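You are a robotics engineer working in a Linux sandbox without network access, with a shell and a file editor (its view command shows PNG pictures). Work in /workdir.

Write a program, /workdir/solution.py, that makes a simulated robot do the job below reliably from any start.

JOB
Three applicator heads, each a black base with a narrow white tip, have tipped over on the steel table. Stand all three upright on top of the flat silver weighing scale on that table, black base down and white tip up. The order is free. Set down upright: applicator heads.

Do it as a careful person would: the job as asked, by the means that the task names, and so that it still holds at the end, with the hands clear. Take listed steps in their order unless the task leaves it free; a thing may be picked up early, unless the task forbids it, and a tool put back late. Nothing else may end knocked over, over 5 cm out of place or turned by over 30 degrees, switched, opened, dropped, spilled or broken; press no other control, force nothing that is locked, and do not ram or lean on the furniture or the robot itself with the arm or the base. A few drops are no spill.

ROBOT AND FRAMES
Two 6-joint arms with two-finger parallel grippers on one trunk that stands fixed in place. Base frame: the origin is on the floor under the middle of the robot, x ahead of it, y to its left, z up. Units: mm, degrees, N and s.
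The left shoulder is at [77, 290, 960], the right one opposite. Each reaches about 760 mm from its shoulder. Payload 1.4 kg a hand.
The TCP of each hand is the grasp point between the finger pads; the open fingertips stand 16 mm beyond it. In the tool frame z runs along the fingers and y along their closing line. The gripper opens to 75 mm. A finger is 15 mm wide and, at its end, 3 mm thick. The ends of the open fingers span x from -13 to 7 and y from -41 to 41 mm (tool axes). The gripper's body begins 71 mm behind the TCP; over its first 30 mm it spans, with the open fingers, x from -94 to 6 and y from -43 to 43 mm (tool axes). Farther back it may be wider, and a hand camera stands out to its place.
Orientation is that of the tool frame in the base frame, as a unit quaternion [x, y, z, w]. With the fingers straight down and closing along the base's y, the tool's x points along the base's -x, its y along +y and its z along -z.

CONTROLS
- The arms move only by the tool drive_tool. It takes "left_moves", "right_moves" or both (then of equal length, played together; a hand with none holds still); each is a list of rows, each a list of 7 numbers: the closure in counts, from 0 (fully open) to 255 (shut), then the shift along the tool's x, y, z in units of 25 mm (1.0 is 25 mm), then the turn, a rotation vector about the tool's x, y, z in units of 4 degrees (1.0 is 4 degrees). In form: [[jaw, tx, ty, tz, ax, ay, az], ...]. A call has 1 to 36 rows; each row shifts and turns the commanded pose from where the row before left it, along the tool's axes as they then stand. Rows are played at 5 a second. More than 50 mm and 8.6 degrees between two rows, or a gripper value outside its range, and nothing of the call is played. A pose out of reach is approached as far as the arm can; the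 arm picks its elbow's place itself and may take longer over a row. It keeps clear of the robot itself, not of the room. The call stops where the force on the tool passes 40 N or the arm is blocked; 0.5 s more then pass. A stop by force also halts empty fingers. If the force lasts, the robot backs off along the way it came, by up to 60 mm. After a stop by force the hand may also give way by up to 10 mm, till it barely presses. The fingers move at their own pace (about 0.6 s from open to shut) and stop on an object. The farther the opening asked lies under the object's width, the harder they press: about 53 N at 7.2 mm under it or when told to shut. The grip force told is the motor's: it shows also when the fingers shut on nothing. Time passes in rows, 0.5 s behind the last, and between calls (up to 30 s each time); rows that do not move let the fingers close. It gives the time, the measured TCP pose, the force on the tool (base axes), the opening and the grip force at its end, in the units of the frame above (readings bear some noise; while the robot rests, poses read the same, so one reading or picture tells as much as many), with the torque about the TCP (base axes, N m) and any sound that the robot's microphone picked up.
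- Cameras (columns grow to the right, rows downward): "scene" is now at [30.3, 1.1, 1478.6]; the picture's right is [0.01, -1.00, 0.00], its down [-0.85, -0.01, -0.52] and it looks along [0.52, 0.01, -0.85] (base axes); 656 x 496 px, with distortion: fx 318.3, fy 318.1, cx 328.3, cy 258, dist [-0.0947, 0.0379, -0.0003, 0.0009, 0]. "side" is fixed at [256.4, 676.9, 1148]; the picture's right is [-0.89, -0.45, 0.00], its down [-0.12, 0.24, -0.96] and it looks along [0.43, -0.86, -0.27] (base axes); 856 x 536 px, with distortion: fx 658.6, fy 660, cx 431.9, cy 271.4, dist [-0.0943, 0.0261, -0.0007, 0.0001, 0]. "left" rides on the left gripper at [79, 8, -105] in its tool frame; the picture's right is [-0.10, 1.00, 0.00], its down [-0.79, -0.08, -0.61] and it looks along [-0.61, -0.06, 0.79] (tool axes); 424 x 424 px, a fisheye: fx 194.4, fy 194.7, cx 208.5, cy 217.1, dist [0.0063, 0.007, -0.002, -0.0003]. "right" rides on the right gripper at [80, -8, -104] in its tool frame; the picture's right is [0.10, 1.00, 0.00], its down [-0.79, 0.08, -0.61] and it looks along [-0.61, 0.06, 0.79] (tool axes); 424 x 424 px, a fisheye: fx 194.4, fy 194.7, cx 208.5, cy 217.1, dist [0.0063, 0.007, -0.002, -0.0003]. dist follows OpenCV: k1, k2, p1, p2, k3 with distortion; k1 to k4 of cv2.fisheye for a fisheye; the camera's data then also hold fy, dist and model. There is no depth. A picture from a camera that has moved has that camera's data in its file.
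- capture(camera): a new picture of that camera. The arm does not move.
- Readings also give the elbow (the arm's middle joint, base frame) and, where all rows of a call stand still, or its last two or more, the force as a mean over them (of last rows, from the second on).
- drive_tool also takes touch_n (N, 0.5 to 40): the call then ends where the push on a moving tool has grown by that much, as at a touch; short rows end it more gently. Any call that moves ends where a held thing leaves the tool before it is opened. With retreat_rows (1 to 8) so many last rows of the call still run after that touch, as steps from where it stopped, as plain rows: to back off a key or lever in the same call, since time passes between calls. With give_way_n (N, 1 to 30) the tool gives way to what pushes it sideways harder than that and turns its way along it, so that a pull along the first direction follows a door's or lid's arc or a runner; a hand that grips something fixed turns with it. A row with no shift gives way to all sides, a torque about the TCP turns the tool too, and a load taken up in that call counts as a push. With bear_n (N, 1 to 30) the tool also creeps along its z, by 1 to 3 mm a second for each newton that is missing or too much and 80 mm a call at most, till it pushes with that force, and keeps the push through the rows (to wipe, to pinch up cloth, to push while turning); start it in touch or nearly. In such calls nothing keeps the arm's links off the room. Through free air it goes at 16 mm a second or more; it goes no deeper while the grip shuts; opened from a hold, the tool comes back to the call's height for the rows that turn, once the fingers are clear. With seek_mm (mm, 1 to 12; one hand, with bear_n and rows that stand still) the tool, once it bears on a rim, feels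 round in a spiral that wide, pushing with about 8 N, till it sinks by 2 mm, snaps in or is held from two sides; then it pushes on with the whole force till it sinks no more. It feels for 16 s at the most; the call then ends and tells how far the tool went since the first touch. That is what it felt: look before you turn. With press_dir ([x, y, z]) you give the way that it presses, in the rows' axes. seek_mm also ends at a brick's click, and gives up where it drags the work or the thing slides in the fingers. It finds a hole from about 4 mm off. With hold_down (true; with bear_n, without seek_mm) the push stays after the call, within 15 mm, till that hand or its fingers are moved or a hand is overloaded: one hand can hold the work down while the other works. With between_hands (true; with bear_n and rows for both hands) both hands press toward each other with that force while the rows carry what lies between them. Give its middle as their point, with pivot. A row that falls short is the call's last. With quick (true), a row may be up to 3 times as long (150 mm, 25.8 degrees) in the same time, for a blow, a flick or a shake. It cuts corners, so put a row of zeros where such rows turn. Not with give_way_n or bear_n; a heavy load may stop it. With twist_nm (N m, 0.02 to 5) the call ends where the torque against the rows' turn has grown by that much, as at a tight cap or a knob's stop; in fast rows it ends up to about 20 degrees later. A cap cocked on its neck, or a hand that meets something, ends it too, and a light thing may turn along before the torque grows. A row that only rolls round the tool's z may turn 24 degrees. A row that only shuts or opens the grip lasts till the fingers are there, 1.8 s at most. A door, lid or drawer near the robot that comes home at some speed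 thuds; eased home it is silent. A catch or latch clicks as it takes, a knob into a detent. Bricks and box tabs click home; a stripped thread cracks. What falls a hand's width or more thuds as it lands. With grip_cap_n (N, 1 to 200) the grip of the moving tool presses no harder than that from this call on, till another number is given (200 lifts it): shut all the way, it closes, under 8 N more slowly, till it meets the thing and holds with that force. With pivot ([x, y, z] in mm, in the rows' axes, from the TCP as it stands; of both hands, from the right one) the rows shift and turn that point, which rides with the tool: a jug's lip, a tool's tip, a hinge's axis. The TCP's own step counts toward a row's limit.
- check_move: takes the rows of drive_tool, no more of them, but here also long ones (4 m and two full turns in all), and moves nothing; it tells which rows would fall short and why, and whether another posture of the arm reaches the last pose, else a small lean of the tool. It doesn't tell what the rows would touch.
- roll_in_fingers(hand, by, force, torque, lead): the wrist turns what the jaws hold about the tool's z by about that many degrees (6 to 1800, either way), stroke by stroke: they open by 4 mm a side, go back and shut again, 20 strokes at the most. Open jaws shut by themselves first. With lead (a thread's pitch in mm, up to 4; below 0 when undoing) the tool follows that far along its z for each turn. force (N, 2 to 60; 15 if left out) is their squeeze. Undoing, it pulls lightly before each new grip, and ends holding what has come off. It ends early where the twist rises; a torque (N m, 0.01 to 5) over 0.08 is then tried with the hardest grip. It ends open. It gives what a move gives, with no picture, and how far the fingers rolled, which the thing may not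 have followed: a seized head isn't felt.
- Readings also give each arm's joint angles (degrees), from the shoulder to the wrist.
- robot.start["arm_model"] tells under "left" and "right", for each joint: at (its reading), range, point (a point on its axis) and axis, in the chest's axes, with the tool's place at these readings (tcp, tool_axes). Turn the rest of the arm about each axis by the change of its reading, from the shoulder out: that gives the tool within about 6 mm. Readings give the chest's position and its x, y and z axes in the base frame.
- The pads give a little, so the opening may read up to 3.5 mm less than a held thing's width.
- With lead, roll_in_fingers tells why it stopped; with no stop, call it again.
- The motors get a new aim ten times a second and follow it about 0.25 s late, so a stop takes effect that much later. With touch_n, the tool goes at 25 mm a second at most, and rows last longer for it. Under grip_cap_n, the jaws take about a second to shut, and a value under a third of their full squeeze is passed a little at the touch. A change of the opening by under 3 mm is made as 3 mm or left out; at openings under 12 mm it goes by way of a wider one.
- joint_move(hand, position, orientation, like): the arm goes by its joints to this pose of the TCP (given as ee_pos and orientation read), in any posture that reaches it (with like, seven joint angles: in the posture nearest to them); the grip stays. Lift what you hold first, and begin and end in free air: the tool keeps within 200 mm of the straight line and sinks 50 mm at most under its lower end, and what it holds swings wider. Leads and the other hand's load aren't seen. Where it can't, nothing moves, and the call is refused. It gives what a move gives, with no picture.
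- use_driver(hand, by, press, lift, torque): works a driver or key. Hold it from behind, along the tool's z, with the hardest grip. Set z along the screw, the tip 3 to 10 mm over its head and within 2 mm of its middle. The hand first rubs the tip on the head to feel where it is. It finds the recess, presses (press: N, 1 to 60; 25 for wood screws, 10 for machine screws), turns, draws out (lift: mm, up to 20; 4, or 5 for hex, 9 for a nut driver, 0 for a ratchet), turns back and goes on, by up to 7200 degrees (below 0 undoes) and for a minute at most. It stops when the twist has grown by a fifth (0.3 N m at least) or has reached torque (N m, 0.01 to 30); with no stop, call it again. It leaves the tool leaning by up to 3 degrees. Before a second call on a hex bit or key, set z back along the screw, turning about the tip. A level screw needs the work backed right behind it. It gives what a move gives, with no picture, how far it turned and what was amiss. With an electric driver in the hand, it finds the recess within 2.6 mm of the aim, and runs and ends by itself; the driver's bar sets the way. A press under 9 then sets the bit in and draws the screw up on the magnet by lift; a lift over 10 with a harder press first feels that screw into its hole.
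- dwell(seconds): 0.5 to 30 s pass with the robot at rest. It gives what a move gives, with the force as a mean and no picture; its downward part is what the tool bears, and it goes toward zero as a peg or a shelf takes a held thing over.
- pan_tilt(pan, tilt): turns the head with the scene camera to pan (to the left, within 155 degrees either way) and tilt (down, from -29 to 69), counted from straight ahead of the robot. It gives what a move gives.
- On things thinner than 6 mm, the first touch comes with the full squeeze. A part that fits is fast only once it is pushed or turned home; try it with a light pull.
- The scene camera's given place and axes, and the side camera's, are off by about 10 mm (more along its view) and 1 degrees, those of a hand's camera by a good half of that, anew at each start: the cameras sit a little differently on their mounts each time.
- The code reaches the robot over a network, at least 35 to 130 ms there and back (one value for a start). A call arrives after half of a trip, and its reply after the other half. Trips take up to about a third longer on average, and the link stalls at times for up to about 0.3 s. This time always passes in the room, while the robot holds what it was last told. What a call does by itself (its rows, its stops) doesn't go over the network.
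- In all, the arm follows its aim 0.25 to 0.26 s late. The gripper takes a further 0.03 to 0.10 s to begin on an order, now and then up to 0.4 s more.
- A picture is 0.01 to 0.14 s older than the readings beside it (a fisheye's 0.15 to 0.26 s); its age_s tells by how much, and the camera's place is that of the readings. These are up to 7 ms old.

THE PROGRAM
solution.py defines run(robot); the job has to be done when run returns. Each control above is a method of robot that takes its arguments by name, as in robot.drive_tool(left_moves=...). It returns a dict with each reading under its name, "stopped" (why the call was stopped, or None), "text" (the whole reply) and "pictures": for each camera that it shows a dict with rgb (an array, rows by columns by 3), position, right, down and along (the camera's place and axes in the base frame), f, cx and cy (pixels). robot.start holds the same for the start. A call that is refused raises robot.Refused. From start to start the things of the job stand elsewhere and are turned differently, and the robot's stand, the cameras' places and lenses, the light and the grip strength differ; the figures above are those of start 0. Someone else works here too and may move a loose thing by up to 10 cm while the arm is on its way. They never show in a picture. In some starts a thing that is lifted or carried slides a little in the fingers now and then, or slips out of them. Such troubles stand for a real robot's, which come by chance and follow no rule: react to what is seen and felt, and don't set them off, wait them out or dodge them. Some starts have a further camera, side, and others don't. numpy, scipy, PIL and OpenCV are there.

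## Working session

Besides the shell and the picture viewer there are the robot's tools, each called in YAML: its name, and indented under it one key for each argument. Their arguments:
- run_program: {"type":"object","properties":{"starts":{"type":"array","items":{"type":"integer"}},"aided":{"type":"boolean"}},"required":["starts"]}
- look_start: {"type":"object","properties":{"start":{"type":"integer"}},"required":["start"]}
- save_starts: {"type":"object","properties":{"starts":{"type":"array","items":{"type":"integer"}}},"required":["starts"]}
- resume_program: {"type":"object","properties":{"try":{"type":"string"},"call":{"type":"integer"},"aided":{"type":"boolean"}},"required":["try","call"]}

Start 0 reads:
t: 0.0
left_ee_pos: [300.8, 140.9, 981.8]
left_orientation: [0.002, 1.0, -0.004, -0.002]
left_contact_force: [-0.2, -0.1, -0.2]
left_moment: [-0.01, 0.04, -0.01]
left_grip_width: 75.0
left_finger_force: 0.0
left_joint angles: [29.0, 11.8, 0.0, 91.2, 77.1, 89.6, 28.8]
left_elbow: [125.0, 264.0, 1218.1]
right_ee_pos: [300.3, -142.2, 981.7]
right_orientation: [-0.002, 1.0, 0.005, -0.001]
right_contact_force: [0.1, -0.5, -0.5]
right_moment: [0.0, 0.0, -0.01]
right_grip_width: 75.0
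right_finger_force: 0.0
right_joint angles: [28.8, 11.5, 0.0, 91.6, 76.8, 89.5, 28.6]
right_elbow: [122.9, -265.2, 1219.1]
chest position: [-0.1, -0.1, 960.0]
chest axes: [[1.0, 0.0, 0.0], [0.0, 1.0, 0.0], [0.0, 0.0, 1.0]]
head pan, tilt: [0.8, 58.4]
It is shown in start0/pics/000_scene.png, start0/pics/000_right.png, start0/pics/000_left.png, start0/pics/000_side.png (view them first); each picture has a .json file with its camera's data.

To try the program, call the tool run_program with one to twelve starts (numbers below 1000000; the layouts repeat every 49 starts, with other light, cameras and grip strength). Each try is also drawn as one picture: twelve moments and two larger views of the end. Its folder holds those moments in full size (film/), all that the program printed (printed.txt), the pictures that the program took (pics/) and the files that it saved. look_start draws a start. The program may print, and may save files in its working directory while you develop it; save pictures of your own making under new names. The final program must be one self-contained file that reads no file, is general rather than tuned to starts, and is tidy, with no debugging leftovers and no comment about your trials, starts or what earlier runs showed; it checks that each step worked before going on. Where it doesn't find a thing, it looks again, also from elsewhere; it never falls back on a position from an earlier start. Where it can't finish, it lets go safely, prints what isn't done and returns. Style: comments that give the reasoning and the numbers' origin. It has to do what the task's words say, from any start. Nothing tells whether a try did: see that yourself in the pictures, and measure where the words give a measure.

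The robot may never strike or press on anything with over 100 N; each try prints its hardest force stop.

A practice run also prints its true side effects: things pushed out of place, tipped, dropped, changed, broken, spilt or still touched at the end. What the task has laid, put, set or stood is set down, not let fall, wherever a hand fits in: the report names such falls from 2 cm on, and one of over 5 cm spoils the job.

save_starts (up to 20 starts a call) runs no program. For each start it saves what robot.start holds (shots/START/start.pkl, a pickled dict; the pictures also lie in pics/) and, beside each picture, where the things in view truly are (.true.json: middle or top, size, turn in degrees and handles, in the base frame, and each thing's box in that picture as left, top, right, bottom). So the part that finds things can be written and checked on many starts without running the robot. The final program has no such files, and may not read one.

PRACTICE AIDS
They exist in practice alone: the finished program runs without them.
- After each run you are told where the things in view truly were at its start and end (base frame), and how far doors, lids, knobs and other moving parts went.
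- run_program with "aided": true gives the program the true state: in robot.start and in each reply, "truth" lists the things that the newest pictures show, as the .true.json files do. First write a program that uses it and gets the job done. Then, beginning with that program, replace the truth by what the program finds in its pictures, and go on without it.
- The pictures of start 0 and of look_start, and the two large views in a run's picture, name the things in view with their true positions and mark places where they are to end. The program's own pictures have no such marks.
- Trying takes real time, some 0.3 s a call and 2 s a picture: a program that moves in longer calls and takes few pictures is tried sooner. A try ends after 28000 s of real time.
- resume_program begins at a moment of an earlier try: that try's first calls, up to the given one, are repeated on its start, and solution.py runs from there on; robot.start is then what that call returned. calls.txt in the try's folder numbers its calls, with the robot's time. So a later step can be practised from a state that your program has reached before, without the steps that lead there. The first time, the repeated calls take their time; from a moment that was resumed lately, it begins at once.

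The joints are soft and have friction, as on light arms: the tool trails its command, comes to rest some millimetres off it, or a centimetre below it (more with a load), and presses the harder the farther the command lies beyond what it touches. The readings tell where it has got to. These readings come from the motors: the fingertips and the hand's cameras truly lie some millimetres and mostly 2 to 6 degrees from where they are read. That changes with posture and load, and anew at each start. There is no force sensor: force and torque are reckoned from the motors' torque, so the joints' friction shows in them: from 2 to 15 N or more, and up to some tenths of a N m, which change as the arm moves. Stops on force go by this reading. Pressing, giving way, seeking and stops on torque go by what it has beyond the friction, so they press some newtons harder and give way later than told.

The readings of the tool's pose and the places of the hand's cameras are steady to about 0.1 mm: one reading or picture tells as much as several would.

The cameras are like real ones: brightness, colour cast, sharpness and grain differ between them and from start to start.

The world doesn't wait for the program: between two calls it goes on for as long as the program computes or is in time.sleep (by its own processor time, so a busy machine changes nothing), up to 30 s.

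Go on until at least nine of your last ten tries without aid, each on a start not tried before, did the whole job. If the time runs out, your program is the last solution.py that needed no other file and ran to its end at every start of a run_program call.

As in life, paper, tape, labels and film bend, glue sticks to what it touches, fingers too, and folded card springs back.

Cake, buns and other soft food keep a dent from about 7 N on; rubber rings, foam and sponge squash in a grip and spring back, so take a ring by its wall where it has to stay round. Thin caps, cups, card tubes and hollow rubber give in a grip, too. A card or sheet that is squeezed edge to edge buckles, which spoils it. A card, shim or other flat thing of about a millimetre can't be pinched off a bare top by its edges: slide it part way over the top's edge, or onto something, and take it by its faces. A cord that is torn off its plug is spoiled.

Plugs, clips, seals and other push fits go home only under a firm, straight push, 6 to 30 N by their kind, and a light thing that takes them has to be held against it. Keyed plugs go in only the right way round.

```bash
cd /workdir; ls -laR . | head -50; cat start0/pics/*.json; nproc; python3 -c "import cv2, scipy, numpy; print(cv2.__version__, scipy.__version__, numpy.__version__)"
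```

```text
.:
total 16
drwxr-xr-x  4 agent agent 4096 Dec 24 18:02 .
drwxr-xr-x 22 root  root  4096 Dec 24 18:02 ..
drwxr-xr-x  2 agent agent 4096 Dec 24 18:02 pics
drwxr-xr-x  3 agent agent 4096 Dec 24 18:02 start0

./pics:
total 8
drwxr-xr-x 2 agent agent 4096 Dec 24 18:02 .
drwxr-xr-x 4 agent agent 4096 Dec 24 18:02 ..

./start0:
total 12
drwxr-xr-x 3 agent agent 4096 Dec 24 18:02 .
drwxr-xr-x 4 agent agent 4096 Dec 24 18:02 ..
drwxr-xr-x 2 agent agent 4096 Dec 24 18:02 pics

./start0/pics:
total 1372
drwxr-xr-x 2 agent agent   4096 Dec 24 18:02 .
drwxr-xr-x 3 agent agent   4096 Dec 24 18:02 ..
-rw-r--r-- 1 agent agent    270 Jan  1  1970 000_left.json
-rw-r--r-- 1 agent agent 234863 Jan  1  1970 000_left.png
-rw-r--r-- 1 agent agent    272 Jan  1  1970 000_right.json
-rw-r--r-- 1 agent agent 207139 Jan  1  1970 000_right.png
-rw-r--r-- 1 agent agent    271 Jan  1  1970 000_scene.json
-rw-r--r-- 1 agent agent 351970 Jan  1  1970 000_scene.png
-rw-r--r-- 1 agent agent    275 Jan  1  1970 000_side.json
-rw-r--r-- 1 agent agent 581563 Jan  1  1970 000_side.png
{"position": [222.1, 148.9, 1086.4], "right": [0.0989, 0.995, -0.0064], "down": [0.79, -0.0746, 0.6087], "along": [0.6052, -0.0652, -0.7934], "f": 194.4, "cx": 208.5, "cy": 217.1, "fy": 194.7, "dist": [0.0063, 0.007, -0.002, -0.0003], "model": "fisheye", "age_s": 0.255}{"position": [220.2, -149.8, 1086.6], "right": [-0.1017, 0.9948, 0.0085], "down": [0.7883, 0.0754, 0.6106], "along": [0.6068, 0.0688, -0.7919], "f": 194.4, "cx": 208.5, "cy": 217.1, "fy": 194.7, "dist": [0.0063, 0.007, -0.002, -0.0003], "model": "fisheye", "age_s": 0.174}{"position": [30.3, 1.1, 1478.6], "right": [0.0145, -0.9999, 0.0], "down": [-0.8517, -0.0124, -0.524], "along": [0.5239, 0.0076, -0.8517], "f": 318.3, "cx": 328.3, "cy": 258.0, "fy":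 318.1, "dist": [-0.0947, 0.0379, -0.0003, 0.0009, 0], "model": "radial", "age_s": 0.027}{"position": [256.4, 676.9, 1148.0], "right": [-0.8925, -0.451, 0.0], "down": [-0.1223, 0.2419, -0.9626], "along": [0.4341, -0.8591, -0.2711], "f": 658.6, "cx": 431.9, "cy": 271.4, "fy": 660.0, "dist": [-0.0943, 0.0261, -0.0007, 0.0001, 0], "model": "radial", "age_s": 0.047}2
4.12.0 1.16.1 2.3.5
```

View /workdir/start0/pics/000_scene.png

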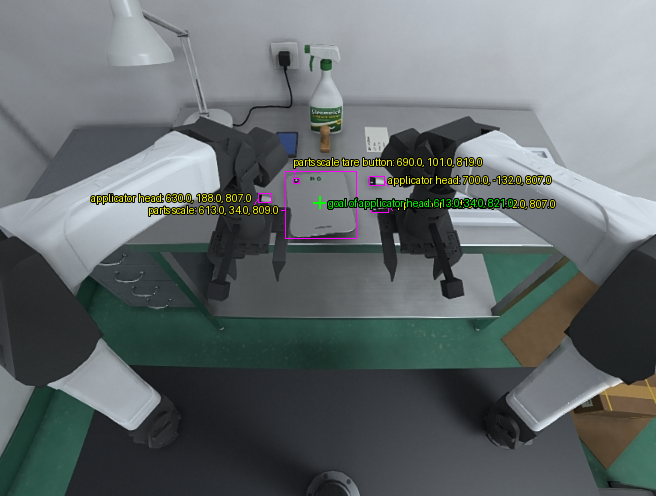

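View /workdir/start0/pics/000_right.png

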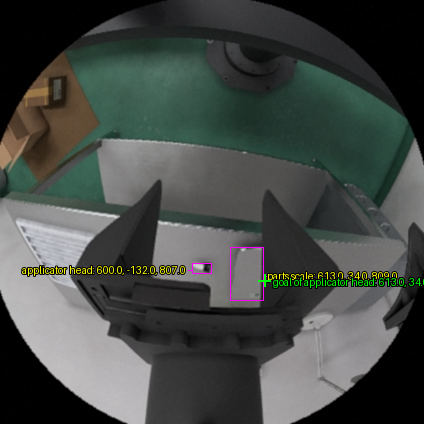

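View /workdir/start0/pics/000_left.png

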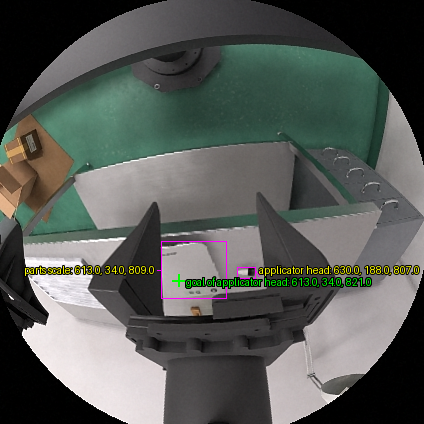

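View /workdir/start0/pics/000_side.png

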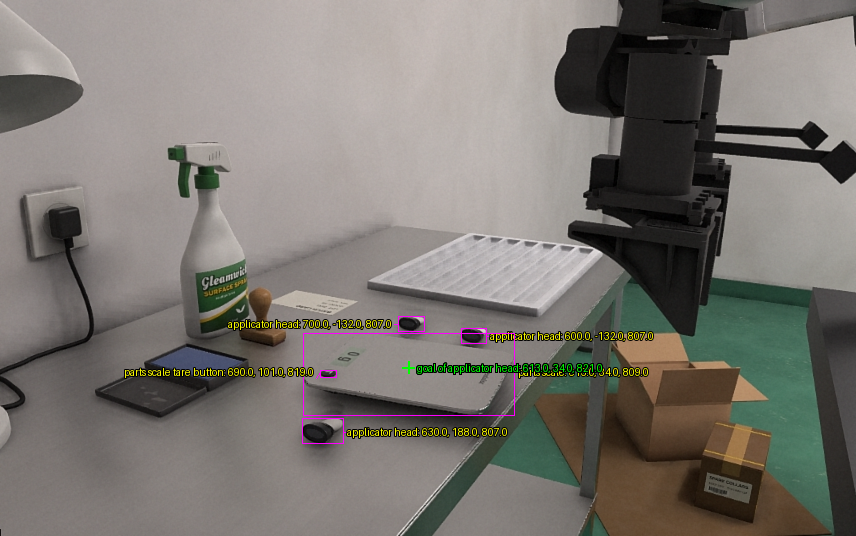

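save_starts:
  starts: [0,1,2,3,4,5,6,7,8,9,10,11,12,13,14,15,16,17,18,19]

```text
shots/0: start.pkl, pics/000_scene.true.json, pics/000_right.true.json, pics/000_left.true.json, pics/000_side.true.json
shots/1: start.pkl, pics/000_scene.true.json, pics/000_right.true.json, pics/000_left.true.json, pics/000_side.true.json
shots/2: start.pkl, pics/000_scene.true.json, pics/000_right.true.json, pics/000_left.true.json, pics/000_side.true.json
shots/3: start.pkl, pics/000_scene.true.json, pics/000_right.true.json, pics/000_left.true.json, pics/000_side.true.json
shots/4: start.pkl, pics/000_scene.true.json, pics/000_right.true.json, pics/000_left.true.json, pics/000_side.true.json
shots/5: start.pkl, pics/000_scene.true.json, pics/000_right.true.json, pics/000_left.true.json, pics/000_side.true.json
shots/6: start.pkl, pics/000_scene.true.json, pics/000_right.true.json, pics/000_left.true.json, pics/000_side.true.json
shots/7: start.pkl, pics/000_scene.true.json, pics/000_right.true.json, pics/000_left.true.json, pics/000_side.true.json
shots/8: start.pkl, pics/000_scene.true.json, pics/000_right.true.json, pics/000_left.true.json, pics/000_side.true.json
shots/9: start.pkl, pics/000_scene.true.json, pics/000_right.true.json, pics/000_left.true.json, pics/000_side.true.json
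shots/10: start.pkl, pics/000_scene.true.json, pics/000_right.true.json, pics/000_left.true.json, pics/000_side.true.json
shots/11: start.pkl, pics/000_scene.true.json, pics/000_right.true.json, pics/000_left.true.json, pics/000_side.true.json
shots/12: start.pkl, pics/000_scene.true.json, pics/000_right.true.json, pics/000_left.true.json, pics/000_side.true.json
shots/13: start.pkl, pics/000_scene.true.json, pics/000_right.true.json, pics/000_left.true.json, pics/000_side.true.json
shots/14: start.pkl, pics/000_scene.true.json, pics/000_right.true.json, pics/000_left.true.json, pics/000_side.true.json
shots/15: start.pkl, pics/000_scene.true.json, pics/000_right.true.json, pics/000_left.true.json, pics/000_side.true.json
shots/16: start.pkl, pics/000_scene.true.json, pics/000_right.true.json, pics/000_left.true.json, pics/000_side.true.json
shots/17: start.pkl, pics/000_scene.true.json, pics/000_right.true.json, pics/000_left.true.json, pics/000_side.true.json
shots/18: start.pkl, pics/000_scene.true.json, pics/000_right.true.json, pics/000_left.true.json, pics/000_side.true.json
shots/19: start.pkl, pics/000_scene.true.json, pics/000_right.true.json, pics/000_left.true.json, pics/000_side.true.json
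```

```bash
cd /workdir; ls shots shots/0 shots/0/pics; cat shots/0/pics/*scene.true.json
```

```text
shots:
0
1
10
11
12
13
14
15
16
17
18
19
2
3
4
5
6
7
8
9

shots/0:
pics
start.pkl

shots/0/pics:
000_left.json
000_left.png
000_left.true.json
000_right.json
000_right.png
000_right.true.json
000_scene.json
000_scene.png
000_scene.true.json
000_side.json
000_side.png
000_side.true.json
{"time_s": 0.0, "things": [{"name": "applicator head", "centre": [600.0, -132.0, 807.0], "size": [31.0, 18.0, 44.0], "yaw": 0.0, "tilt": 99, "foot_top_z": [795.0, 819.0], "box": [371, 202, 388, 212]}, {"name": "parts scale", "centre": [613.0, 34.0, 809.0], "size": [170.0, 220.0, 18.0], "yaw": 98.0, "tilt": 0, "foot_top_z": [800.0, 818.0], "box": [285, 171, 356, 238]}, {"name": "applicator head", "centre": [630.0, 188.0, 807.0], "size": [31.0, 18.0, 44.0], "yaw": 0.0, "tilt": 99, "foot_top_z": [795.0, 819.0], "box": [258, 193, 271, 202]}, {"name": "applicator head", "centre": [700.0, -132.0, 807.0], "size": [31.0, 18.0, 44.0], "yaw": 0.0, "tilt": 99, "foot_top_z": [795.0, 819.0], "box": [369, 176, 384, 185]}, {"name": "parts scale tare button", "centre": [690.0, 101.0, 819.0], "handles": [[690.0, 101.0, 821.0]], "moves": "slides", "axis": [0.0, 0.0, -1.0], "now": -0.0, "shut_open": [0.0, 2.0], "box": [293, 178, 299, 183]}]}
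```

```bash
cd /workdir; cat > /tmp/a.py <<'E'
import pickle, json, glob, numpy as np
s=pickle.load(open('shots/0/start.pkl','rb'))
for k,v in s.items():
    if k=='pictures':
        for c,p in v.items(): print(c,{a:(b if a!='rgb' else b.shape) for a,b in p.items()})
    else: print(k,':',v)
for i in range(20):
    s=pickle.load(open(f'shots/{i}/start.pkl','rb'))
    th={}
    for f in glob.glob(f'shots/{i}/pics/*.true.json'):
        for t in json.load(open(f))['things']:
            th[(t['name'],tuple(t['centre']))]=t
    print(i, list(s['pictures']), s['left_ee_pos'], s['head pan, tilt'], s['chest position'])
    for k,t in sorted(th.items()): print('    ',k, t.get('size'),t.get('yaw'),t.get('tilt'),t.get('foot_top_z'))
E
python3 /tmp/a.py
```

```text
stopped : None
text : t: 0.0
left_ee_pos: [300.8, 140.9, 981.8]
left_orientation: [0.002, 1.0, -0.004, -0.002]
left_contact_force: [-0.2, -0.1, -0.2]
left_moment: [-0.01, 0.04, -0.01]
left_grip_width: 75.0
left_finger_force: 0.0
left_joint angles: [29.0, 11.8, 0.0, 91.2, 77.1, 89.6, 28.8]
left_elbow: [125.0, 264.0, 1218.1]
right_ee_pos: [300.3, -142.2, 981.7]
right_orientation: [-0.002, 1.0, 0.005, -0.001]
right_contact_force: [0.1, -0.5, -0.5]
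right_moment: [0.0, 0.0, -0.01]
right_grip_width: 75.0
right_finger_force: 0.0
right_joint angles: [28.8, 11.5, 0.0, 91.6, 76.8, 89.5, 28.6]
right_elbow: [122.9, -265.2, 1219.1]
chest position: [-0.1, -0.1, 960.0]
chest axes: [[1.0, 0.0, 0.0], [0.0, 1.0, 0.0], [0.0, 0.0, 1.0]]
head pan, tilt: [0.8, 58.4]
t : 0.0
left_ee_pos : [300.8, 140.9, 981.8]
left_orientation : [0.002, 1.0, -0.004, -0.002]
left_contact_force : [-0.2, -0.1, -0.2]
left_moment : [-0.01, 0.04, -0.01]
left_grip_width : 75.0
left_finger_force : 0.0
left_joint angles : [29.0, 11.8, 0.0, 91.2, 77.1, 89.6, 28.8]
left_elbow : [125.0, 264.0, 1218.1]
right_ee_pos : [300.3, -142.2, 981.7]
right_orientation : [-0.002, 1.0, 0.005, -0.001]
right_contact_force : [0.1, -0.5, -0.5]
right_moment : [0.0, 0.0, -0.01]
right_grip_width : 75.0
right_finger_force : 0.0
right_joint angles : [28.8, 11.5, 0.0, 91.6, 76.8, 89.5, 28.6]
right_elbow : [122.9, -265.2, 1219.1]
chest position : [-0.1, -0.1, 960.0]
chest axes : [[1.0, 0.0, 0.0], [0.0, 1.0, 0.0], [0.0, 0.0, 1.0]]
head pan, tilt : [0.8, 58.4]
scene {'position': array([3.0300e+01, 1.1000e+00, 1.4786e+03]), 'right': array([ 0.0145, -0.9999,  0.    ]), 'down': array([-0.8517, -0.0124, -0.524 ]), 'along': array([ 0.5239,  0.0076, -0.8517]), 'f': 318.3, 'cx': 328.3, 'cy': 258.0, 'fy': 318.1, 'dist': array([-0.0947,  0.0379, -0.0003,  0.0009,  0.    ]), 'model': 'radial', 'age_s': 0.027, 'rgb': (496, 656, 3)}
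right {'position': array([ 220.2, -149.8, 1086.6]), 'right': array([-0.1017,  0.9948,  0.0085]), 'down': array([0.7883, 0.0754, 0.6106]), 'along': array([ 0.6068,  0.0688, -0.7919]), 'f': 194.4, 'cx': 208.5, 'cy': 217.1, 'fy': 194.7, 'dist': array([ 0.0063,  0.007 , -0.002 , -0.0003]), 'model': 'fisheye', 'age_s': 0.174, 'rgb': (424, 424, 3)}
left {'position': array([ 222.1,  148.9, 1086.4]), 'right': array([ 0.0989,  0.995 , -0.0064]), 'down': array([ 0.79  , -0.0746,  0.6087]), 'along': array([ 0.6052, -0.0652, -0.7934]), 'f': 194.4, 'cx': 208.5, 'cy': 217.1, 'fy': 194.7, 'dist': array([ 0.0063,  0.007 , -0.002 , -0.0003]), 'model': 'fisheye', 'age_s': 0.255, 'rgb': (424, 424, 3)}
side {'position': array([ 256.4,  676.9, 1148. ]), 'right': array([-0.8925, -0.451 ,  0.    ]), 'down': array([-0.1223,  0.2419, -0.9626]), 'along': array([ 0.4341, -0.8591, -0.2711]), 'f': 658.6, 'cx': 431.9, 'cy': 271.4, 'fy': 660.0, 'dist': array([-0.0943,  0.0261, -0.0007,  0.0001,  0.    ]), 'model': 'radial', 'age_s': 0.047, 'rgb': (536, 856, 3)}
arm_model : {'left': {'at': [28.98, 11.83, 0.0, 91.15, 77.06, 89.56, 28.82], 'range': [[-148.0, 173.0], [-88.0, 118.0], [0.0, 0.0], [2.0, 175.0], [-88.0, 88.0], [2.0, 178.0], [-118.0, 118.0]], 'point': [[60.0, 300.0, -40.9], [77.5, 290.3, 0.0], [77.5, 290.3, 0.0], [124.8, 264.1, 258.4], [345.5, 141.8, 261.8], [380.0, 122.8, 187.8], [345.3, 141.7, 152.5]], 'axis': [[0.0, 0.0, -1.0], [0.4845, 0.8748, 0.0], [0.0, 0.0, 0.0], [0.4845, 0.8748, 0.0], [0.4845, 0.8748, 0.0], [0.8748, -0.4845, -0.0007], [0.0044, 0.0064, 1.0]], 'slides': [False, False, False, False, False, False, False], 'tcp': [300.7, 141.0, 21.7], 'tool_axes': [[-1.0, 0.0028, 0.0043], [0.0028, 1.0, -0.0064], [-0.0044, -0.0064, -1.0]]}, 'right': {'at': [28.79, 11.46, 0.0, 91.61, 76.8, 89.54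, 28.62], 'range': [[-148.0, 173.0], [-88.0, 118.0], [0.0, 0.0], [2.0, 175.0], [-88.0, 88.0], [2.0, 178.0], [-118.0, 118.0]], 'point': [[60.0, -300.0, -40.9], [77.5, -290.3, 0.0], [77.5, -290.3, 0.0], [123.5, -265.1, 258.7], [344.5, -143.6, 261.8], [379.3, -124.5, 187.9], [344.6, -143.3, 152.5]], 'axis': [[0.0, 0.0, 1.0], [-0.4817, 0.8764, 0.0], [0.0, 0.0, 0.0], [-0.4817, 0.8764, 0.0], [-0.4817, 0.8764, 0.0], [-0.8764, -0.4817, -0.0022], [-0.0019, 0.008, -1.0]], 'slides': [False, False, False, False, False, False, False], 'tcp': [300.4, -142.3, 21.6], 'tool_axes': [[-1.0, -0.0031, 0.0019], [-0.0031, 1.0, 0.008], [-0.0019, 0.008, -1.0]]}}
0 ['scene', 'right', 'left', 'side'] [300.8, 140.9, 981.8] [0.8, 58.4] [-0.1, -0.1, 960.0]
     ('applicator head', (600.0, -132.0, 807.0)) [31.0, 18.0, 44.0] 0.0 99 [795.0, 819.0]
     ('applicator head', (630.0, 188.0, 807.0)) [31.0, 18.0, 44.0] 0.0 99 [795.0, 819.0]
     ('applicator head', (700.0, -132.0, 807.0)) [31.0, 18.0, 44.0] 0.0 99 [795.0, 819.0]
     ('parts scale', (613.0, 34.0, 809.0)) [170.0, 220.0, 18.0] 98.0 0 [800.0, 818.0]
     ('parts scale tare button', (690.0, 101.0, 819.0)) None None None None
1 ['scene', 'right', 'left', 'side'] [263.2, 70.8, 982.2] [-12.4, 55.9] [0.1, 0.1, 960.0]
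     ('applicator head', (650.0, -182.0, 807.0)) [31.0, 18.0, 44.0] 0.0 99 [795.0, 819.0]
     ('applicator head', (680.0, 138.0, 807.0)) [31.0, 18.0, 44.0] 0.0 99 [795.0, 819.0]
     ('applicator head', (750.0, -182.0, 807.0)) [31.0, 18.0, 44.0] 0.0 99 [795.0, 819.0]
     ('parts scale', (689.0, -19.0, 809.0)) [170.0, 220.0, 18.0] -69.0 0 [800.0, 818.0]
     ('parts scale tare button', (629.0, -101.0, 819.0)) None None None None
2 ['scene', 'right', 'left', 'side'] [304.7, 129.1, 982.0] [3.5, 57.4] [-0.1, -0.2, 960.1]
     ('applicator head', (600.0, -132.0, 807.0)) [31.0, 18.0, 44.0] 0.0 99 [795.0, 819.0]
     ('applicator head', (630.0, 188.0, 807.0)) [31.0, 18.0, 44.0] 0.0 99 [795.0, 819.0]
     ('applicator head', (700.0, -132.0, 807.0)) [31.0, 18.0, 44.0] 0.0 99 [795.0, 819.0]
     ('parts scale', (646.0, 55.0, 809.0)) [170.0, 220.0, 18.0] -93.0 0 [800.0, 818.0]
     ('parts scale tare button', (557.0, 4.0, 819.0)) None None None None
3 ['scene', 'right', 'left', 'side'] [259.7, 86.4, 1027.7] [-9.3, 43.7] [0.0, 0.2, 960.0]
     ('applicator head', (600.0, -132.0, 807.0)) [31.0, 18.0, 44.0] 0.0 99 [795.0, 819.0]
     ('applicator head', (630.0, 188.0, 807.0)) [31.0, 18.0, 44.0] 0.0 99 [795.0, 819.0]
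     ('applicator head', (700.0, -132.0, 807.0)) [31.0, 18.0, 44.0] 0.0 99 [795.0, 819.0]
     ('parts scale', (594.0, 3.0, 809.0)) [170.0, 220.0, 18.0] 91.0 0 [800.0, 818.0]
     ('parts scale tare button', (679.0, 60.0, 819.0)) None None None None
4 ['scene', 'right', 'left', 'side'] [306.8, 134.0, 983.3] [-9.3, 57.1] [-0.0, 0.1, 960.1]
     ('applicator head', (600.0, -182.0, 807.0)) [31.0, 18.0, 44.0] 0.0 99 [795.0, 819.0]
     ('applicator head', (630.0, 138.0, 807.0)) [31.0, 18.0, 44.0] 0.0 99 [795.0, 819.0]
     ('applicator head', (700.0, -182.0, 807.0)) [31.0, 18.0, 44.0] 0.0 99 [795.0, 819.0]
     ('parts scale', (669.0, -4.0, 809.0)) [170.0, 220.0, 18.0] 87.0 0 [800.0, 818.0]
5 ['scene', 'right', 'left', 'side'] [291.7, 163.3, 981.3] [-11.1, 50.5] [-0.0, -0.1, 960.0]
     ('applicator head', (600.0, -82.0, 807.0)) [31.0, 18.0, 44.0] 0.0 99 [795.0, 819.0]
     ('applicator head', (630.0, 238.0, 807.0)) [31.0, 18.0, 44.0] 0.0 99 [795.0, 819.0]
     ('applicator head', (700.0, -82.0, 807.0)) [31.0, 18.0, 44.0] 0.0 99 [795.0, 819.0]
     ('parts scale', (574.0, 85.0, 809.0)) [170.0, 220.0, 18.0] 89.0 0 [800.0, 818.0]
     ('parts scale tare button', (661.0, 138.0, 819.0)) None None None None
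6 ['scene', 'right', 'left', 'side'] [296.2, 150.1, 981.8] [-5.7, 47.5] [0.1, 0.0, 960.2]
     ('applicator head', (600.0, -82.0, 807.0)) [31.0, 18.0, 44.0] 0.0 99 [795.0, 819.0]
     ('applicator head', (630.0, 238.0, 807.0)) [31.0, 18.0, 44.0] 0.0 99 [795.0, 819.0]
     ('applicator head', (700.0, -82.0, 807.0)) [31.0, 18.0, 44.0] 0.0 99 [795.0, 819.0]
     ('parts scale', (587.0, 84.0, 809.0)) [170.0, 220.0, 18.0] -74.0 0 [800.0, 818.0]
     ('parts scale tare button', (519.0, 8.0, 819.0)) None None None None
7 ['scene', 'right', 'left', 'side'] [296.0, 150.0, 981.8] [6.0, 39.2] [-0.1, -0.0, 960.2]
     ('applicator head', (600.0, -82.0, 807.0)) [31.0, 18.0, 44.0] 0.0 99 [795.0, 819.0]
     ('applicator head', (630.0, 238.0, 807.0)) [31.0, 18.0, 44.0] 0.0 99 [795.0, 819.0]
     ('applicator head', (700.0, -82.0, 807.0)) [31.0, 18.0, 44.0] 0.0 99 [795.0, 819.0]
     ('parts scale', (644.0, 77.0, 809.0)) [170.0, 220.0, 18.0] -84.0 0 [800.0, 818.0]
     ('parts scale tare button', (564.0, 14.0, 819.0)) None None None None
8 ['scene', 'right', 'left', 'side'] [317.0, 108.2, 981.3] [12.6, 42.8] [0.1, 0.1, 959.8]
     ('applicator head', (650.0, -182.0, 807.0)) [31.0, 18.0, 44.0] 0.0 99 [795.0, 819.0]
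     ('applicator head', (680.0, 138.0, 807.0)) [31.0, 18.0, 44.0] 0.0 99 [795.0, 819.0]
     ('applicator head', (750.0, -182.0, 807.0)) [31.0, 18.0, 44.0] 0.0 99 [795.0, 819.0]
     ('parts scale', (695.0, -20.0, 809.0)) [170.0, 220.0, 18.0] 74.0 0 [800.0, 818.0]
9 ['scene', 'right', 'left', 'side'] [256.6, 89.6, 1007.0] [-10.3, 56.5] [0.2, -0.1, 960.0]
     ('applicator head', (600.0, -132.0, 807.0)) [31.0, 18.0, 44.0] 0.0 99 [795.0, 819.0]
     ('applicator head', (630.0, 188.0, 807.0)) [31.0, 18.0, 44.0] 0.0 99 [795.0, 819.0]
     ('applicator head', (700.0, -132.0, 807.0)) [31.0, 18.0, 44.0] 0.0 99 [795.0, 819.0]
     ('parts scale', (619.0, 44.0, 809.0)) [170.0, 220.0, 18.0] -99.0 0 [800.0, 818.0]
     ('parts scale tare button', (525.0, 4.0, 819.0)) None None None None
10 ['scene', 'right', 'left', 'side'] [289.5, 165.7, 981.6] [-4.5, 57.2] [0.0, -0.0, 960.0]
     ('applicator head', (600.0, -82.0, 807.0)) [31.0, 18.0, 44.0] 0.0 99 [795.0, 819.0]
     ('applicator head', (630.0, 238.0, 807.0)) [31.0, 18.0, 44.0] 0.0 99 [795.0, 819.0]
     ('applicator head', (700.0, -82.0, 807.0)) [31.0, 18.0, 44.0] 0.0 99 [795.0, 819.0]
     ('parts scale', (568.0, 86.0, 809.0)) [170.0, 220.0, 18.0] 94.0 0 [800.0, 818.0]
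     ('parts scale tare button', (650.0, 147.0, 819.0)) None None None None
11 ['scene', 'right', 'left', 'side'] [290.3, 168.2, 1019.1] [11.9, 44.1] [0.2, 0.2, 960.0]
     ('applicator head', (600.0, -82.0, 807.0)) [31.0, 18.0, 44.0] 0.0 99 [795.0, 819.0]
     ('applicator head', (630.0, 238.0, 807.0)) [31.0, 18.0, 44.0] 0.0 99 [795.0, 819.0]
     ('applicator head', (700.0, -82.0, 807.0)) [31.0, 18.0, 44.0] 0.0 99 [795.0, 819.0]
     ('parts scale', (634.0, 75.0, 809.0)) [170.0, 220.0, 18.0] 101.0 0 [800.0, 818.0]
12 ['scene', 'right', 'left', 'side'] [297.0, 153.8, 981.3] [1.6, 47.2] [0.0, -0.1, 960.0]
     ('applicator head', (650.0, -132.0, 807.0)) [31.0, 18.0, 44.0] 0.0 99 [795.0, 819.0]
     ('applicator head', (680.0, 188.0, 807.0)) [31.0, 18.0, 44.0] 0.0 99 [795.0, 819.0]
     ('applicator head', (750.0, -132.0, 807.0)) [31.0, 18.0, 44.0] 0.0 99 [795.0, 819.0]
     ('parts scale', (713.0, 31.0, 809.0)) [170.0, 220.0, 18.0] 8.0 0 [800.0, 818.0]
13 ['scene', 'right', 'left', 'side'] [292.4, 162.7, 981.5] [8.6, 61.1] [0.1, -0.1, 960.0]
     ('applicator head', (600.0, -82.0, 807.0)) [31.0, 18.0, 44.0] 0.0 99 [795.0, 819.0]
     ('applicator head', (630.0, 238.0, 807.0)) [31.0, 18.0, 44.0] 0.0 99 [795.0, 819.0]
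     ('applicator head', (700.0, -82.0, 807.0)) [31.0, 18.0, 44.0] 0.0 99 [795.0, 819.0]
     ('parts scale', (624.0, 105.0, 809.0)) [170.0, 220.0, 18.0] -92.0 0 [800.0, 818.0]
     ('parts scale tare button', (536.0, 53.0, 819.0)) None None None None
14 ['scene', 'right', 'left', 'side'] [282.0, 177.8, 1030.8] [15.0, 46.0] [0.1, 0.2, 960.0]
     ('applicator head', (650.0, -82.0, 807.0)) [31.0, 18.0, 44.0] 0.0 99 [795.0, 819.0]
     ('applicator head', (680.0, 238.0, 807.0)) [31.0, 18.0, 44.0] 0.0 99 [795.0, 819.0]
     ('applicator head', (750.0, -82.0, 807.0)) [31.0, 18.0, 44.0] 0.0 99 [795.0, 819.0]
     ('parts scale', (661.0, 99.0, 809.0)) [170.0, 220.0, 18.0] 98.0 0 [800.0, 818.0]
15 ['scene', 'right', 'left', 'side'] [305.1, 132.7, 981.9] [3.7, 37.6] [-0.3, 0.0, 959.9]
     ('applicator head', (600.0, -182.0, 807.0)) [31.0, 18.0, 44.0] 0.0 99 [795.0, 819.0]
     ('applicator head', (630.0, 138.0, 807.0)) [31.0, 18.0, 44.0] 0.0 99 [795.0, 819.0]
     ('applicator head', (700.0, -182.0, 807.0)) [31.0, 18.0, 44.0] 0.0 99 [795.0, 819.0]
     ('parts scale', (649.0, -21.0, 809.0)) [170.0, 220.0, 18.0] 6.0 0 [800.0, 818.0]
     ('parts scale tare button', (713.0, -101.0, 819.0)) None None None None
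16 ['scene', 'right', 'left', 'side'] [252.2, 101.7, 1028.9] [6.3, 58.2] [-0.1, -0.1, 960.2]
     ('applicator head', (600.0, -132.0, 807.0)) [31.0, 18.0, 44.0] 0.0 99 [795.0, 819.0]
     ('applicator head', (630.0, 188.0, 807.0)) [31.0, 18.0, 44.0] 0.0 99 [795.0, 819.0]
     ('applicator head', (700.0, -132.0, 807.0)) [31.0, 18.0, 44.0] 0.0 99 [795.0, 819.0]
     ('parts scale', (610.0, 31.0, 809.0)) [170.0, 220.0, 18.0] -75.0 0 [800.0, 818.0]
     ('parts scale tare button', (541.0, -44.0, 819.0)) None None None None
17 ['scene', 'right', 'left', 'side'] [313.5, 105.5, 981.8] [0.5, 39.3] [-0.1, 0.1, 960.0]
     ('applicator head', (600.0, -132.0, 807.0)) [31.0, 18.0, 44.0] 0.0 99 [795.0, 819.0]
     ('applicator head', (630.0, 188.0, 807.0)) [31.0, 18.0, 44.0] 0.0 99 [795.0, 819.0]
     ('applicator head', (700.0, -132.0, 807.0)) [31.0, 18.0, 44.0] 0.0 99 [795.0, 819.0]
     ('parts scale', (595.0, 20.0, 809.0)) [170.0, 220.0, 18.0] -177.0 0 [800.0, 818.0]
     ('parts scale tare button', (535.0, 103.0, 819.0)) None None None None
18 ['scene', 'right', 'left', 'side'] [253.3, 98.4, 1008.2] [-11.5, 54.1] [-0.0, 0.1, 960.0]
     ('applicator head', (600.0, -182.0, 807.0)) [31.0, 18.0, 44.0] 0.0 99 [795.0, 819.0]
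     ('applicator head', (630.0, 138.0, 807.0)) [31.0, 18.0, 44.0] 0.0 99 [795.0, 819.0]
     ('applicator head', (700.0, -182.0, 807.0)) [31.0, 18.0, 44.0] 0.0 99 [795.0, 819.0]
     ('parts scale', (666.0, -29.0, 809.0)) [170.0, 220.0, 18.0] 180.0 0 [800.0, 818.0]
     ('parts scale tare button', (611.0, 57.0, 819.0)) None None None None
19 ['scene', 'right', 'left', 'side'] [319.0, 102.3, 982.1] [-16.4, 53.4] [-0.2, -0.1, 960.0]
     ('applicator head', (600.0, -182.0, 807.0)) [31.0, 18.0, 44.0] 0.0 99 [795.0, 819.0]
     ('applicator head', (630.0, 138.0, 807.0)) [31.0, 18.0, 44.0] 0.0 99 [795.0, 819.0]
     ('applicator head', (700.0, -182.0, 807.0)) [31.0, 18.0, 44.0] 0.0 99 [795.0, 819.0]
     ('parts scale', (594.0, -3.0, 809.0)) [170.0, 220.0, 18.0] -84.0 0 [800.0, 818.0]
     ('parts scale tare button', (515.0, -67.0, 819.0)) None None None None
```

save_starts:
  starts: [20,21,22,23,24,25,26,27,28,29,30,31,32,33,34,35,36,37,38,39]

```text
shots/20: start.pkl, pics/000_scene.true.json, pics/000_right.true.json, pics/000_left.true.json, pics/000_side.true.json
shots/21: start.pkl, pics/000_scene.true.json, pics/000_right.true.json, pics/000_left.true.json, pics/000_side.true.json
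shots/22: start.pkl, pics/000_scene.true.json, pics/000_right.true.json, pics/000_left.true.json, pics/000_side.true.json
shots/23: start.pkl, pics/000_scene.true.json, pics/000_right.true.json, pics/000_left.true.json, pics/000_side.true.json
shots/24: start.pkl, pics/000_scene.true.json, pics/000_right.true.json, pics/000_left.true.json, pics/000_side.true.json
shots/25: start.pkl, pics/000_scene.true.json, pics/000_right.true.json, pics/000_left.true.json, pics/000_side.true.json
shots/26: start.pkl, pics/000_scene.true.json, pics/000_right.true.json, pics/000_left.true.json, pics/000_side.true.json
shots/27: start.pkl, pics/000_scene.true.json, pics/000_right.true.json, pics/000_left.true.json, pics/000_side.true.json
shots/28: start.pkl, pics/000_scene.true.json, pics/000_right.true.json, pics/000_left.true.json, pics/000_side.true.json
shots/29: start.pkl, pics/000_scene.true.json, pics/000_right.true.json, pics/000_left.true.json, pics/000_side.true.json
shots/30: start.pkl, pics/000_scene.true.json, pics/000_right.true.json, pics/000_left.true.json, pics/000_side.true.json
shots/31: start.pkl, pics/000_scene.true.json, pics/000_right.true.json, pics/000_left.true.json, pics/000_side.true.json
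shots/32: start.pkl, pics/000_scene.true.json, pics/000_right.true.json, pics/000_left.true.json, pics/000_side.true.json
shots/33: start.pkl, pics/000_scene.true.json, pics/000_right.true.json, pics/000_left.true.json, pics/000_side.true.json
shots/34: start.pkl, pics/000_scene.true.json, pics/000_right.true.json, pics/000_left.true.json, pics/000_side.true.json
shots/35: start.pkl, pics/000_scene.true.json, pics/000_right.true.json, pics/000_left.true.json, pics/000_side.true.json
shots/36: start.pkl, pics/000_scene.true.json, pics/000_right.true.json, pics/000_left.true.json, pics/000_side.true.json
shots/37: start.pkl, pics/000_scene.true.json, pics/000_right.true.json, pics/000_left.true.json, pics/000_side.true.json
shots/38: start.pkl, pics/000_scene.true.json, pics/000_right.true.json, pics/000_left.true.json, pics/000_side.true.json
shots/39: start.pkl, pics/000_scene.true.json, pics/000_right.true.json, pics/000_left.true.json, pics/000_side.true.json
```

```bash
cd /workdir; cat > /tmp/m.py <<'E'
import cv2, numpy as np
ims=[cv2.imread(f'shots/{i}/pics/000_scene.png') for i in range(1,13)]
ims=[cv2.resize(a,(656,496)) for a in ims]
m=np.vstack([np.hstack(ims[i:i+3]) for i in range(0,12,3)])
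cv2.imwrite('/tmp/m.png',m)
import json
out=[]
for i in range(0,12):
    a=cv2.imread(f'shots/{i}/pics/000_side.png')
    row=[]
    for t in json.load(open(f'shots/{i}/pics/000_side.true.json'))['things']:
        if t['name']=='applicator head':
            b=t['box']; cx=(b[0]+b[2])//2; cy=(b[1]+b[3])//2
            c=cv2.getRectSubPix(a,(64,48),(cx,cy))
            row.append(cv2.resize(c,None,fx=4,fy=4,interpolation=cv2.INTER_CUBIC))
    while len(row)<3: row.append(np.zeros((192,256,3),np.uint8))
    out.append(np.hstack(row))
cv2.imwrite('/tmp/m2.png',np.vstack([np.hstack(out[i:i+2]) for i in range(0,12,2)]))
E
python3 /tmp/m.py
```

```text
(no output)
```

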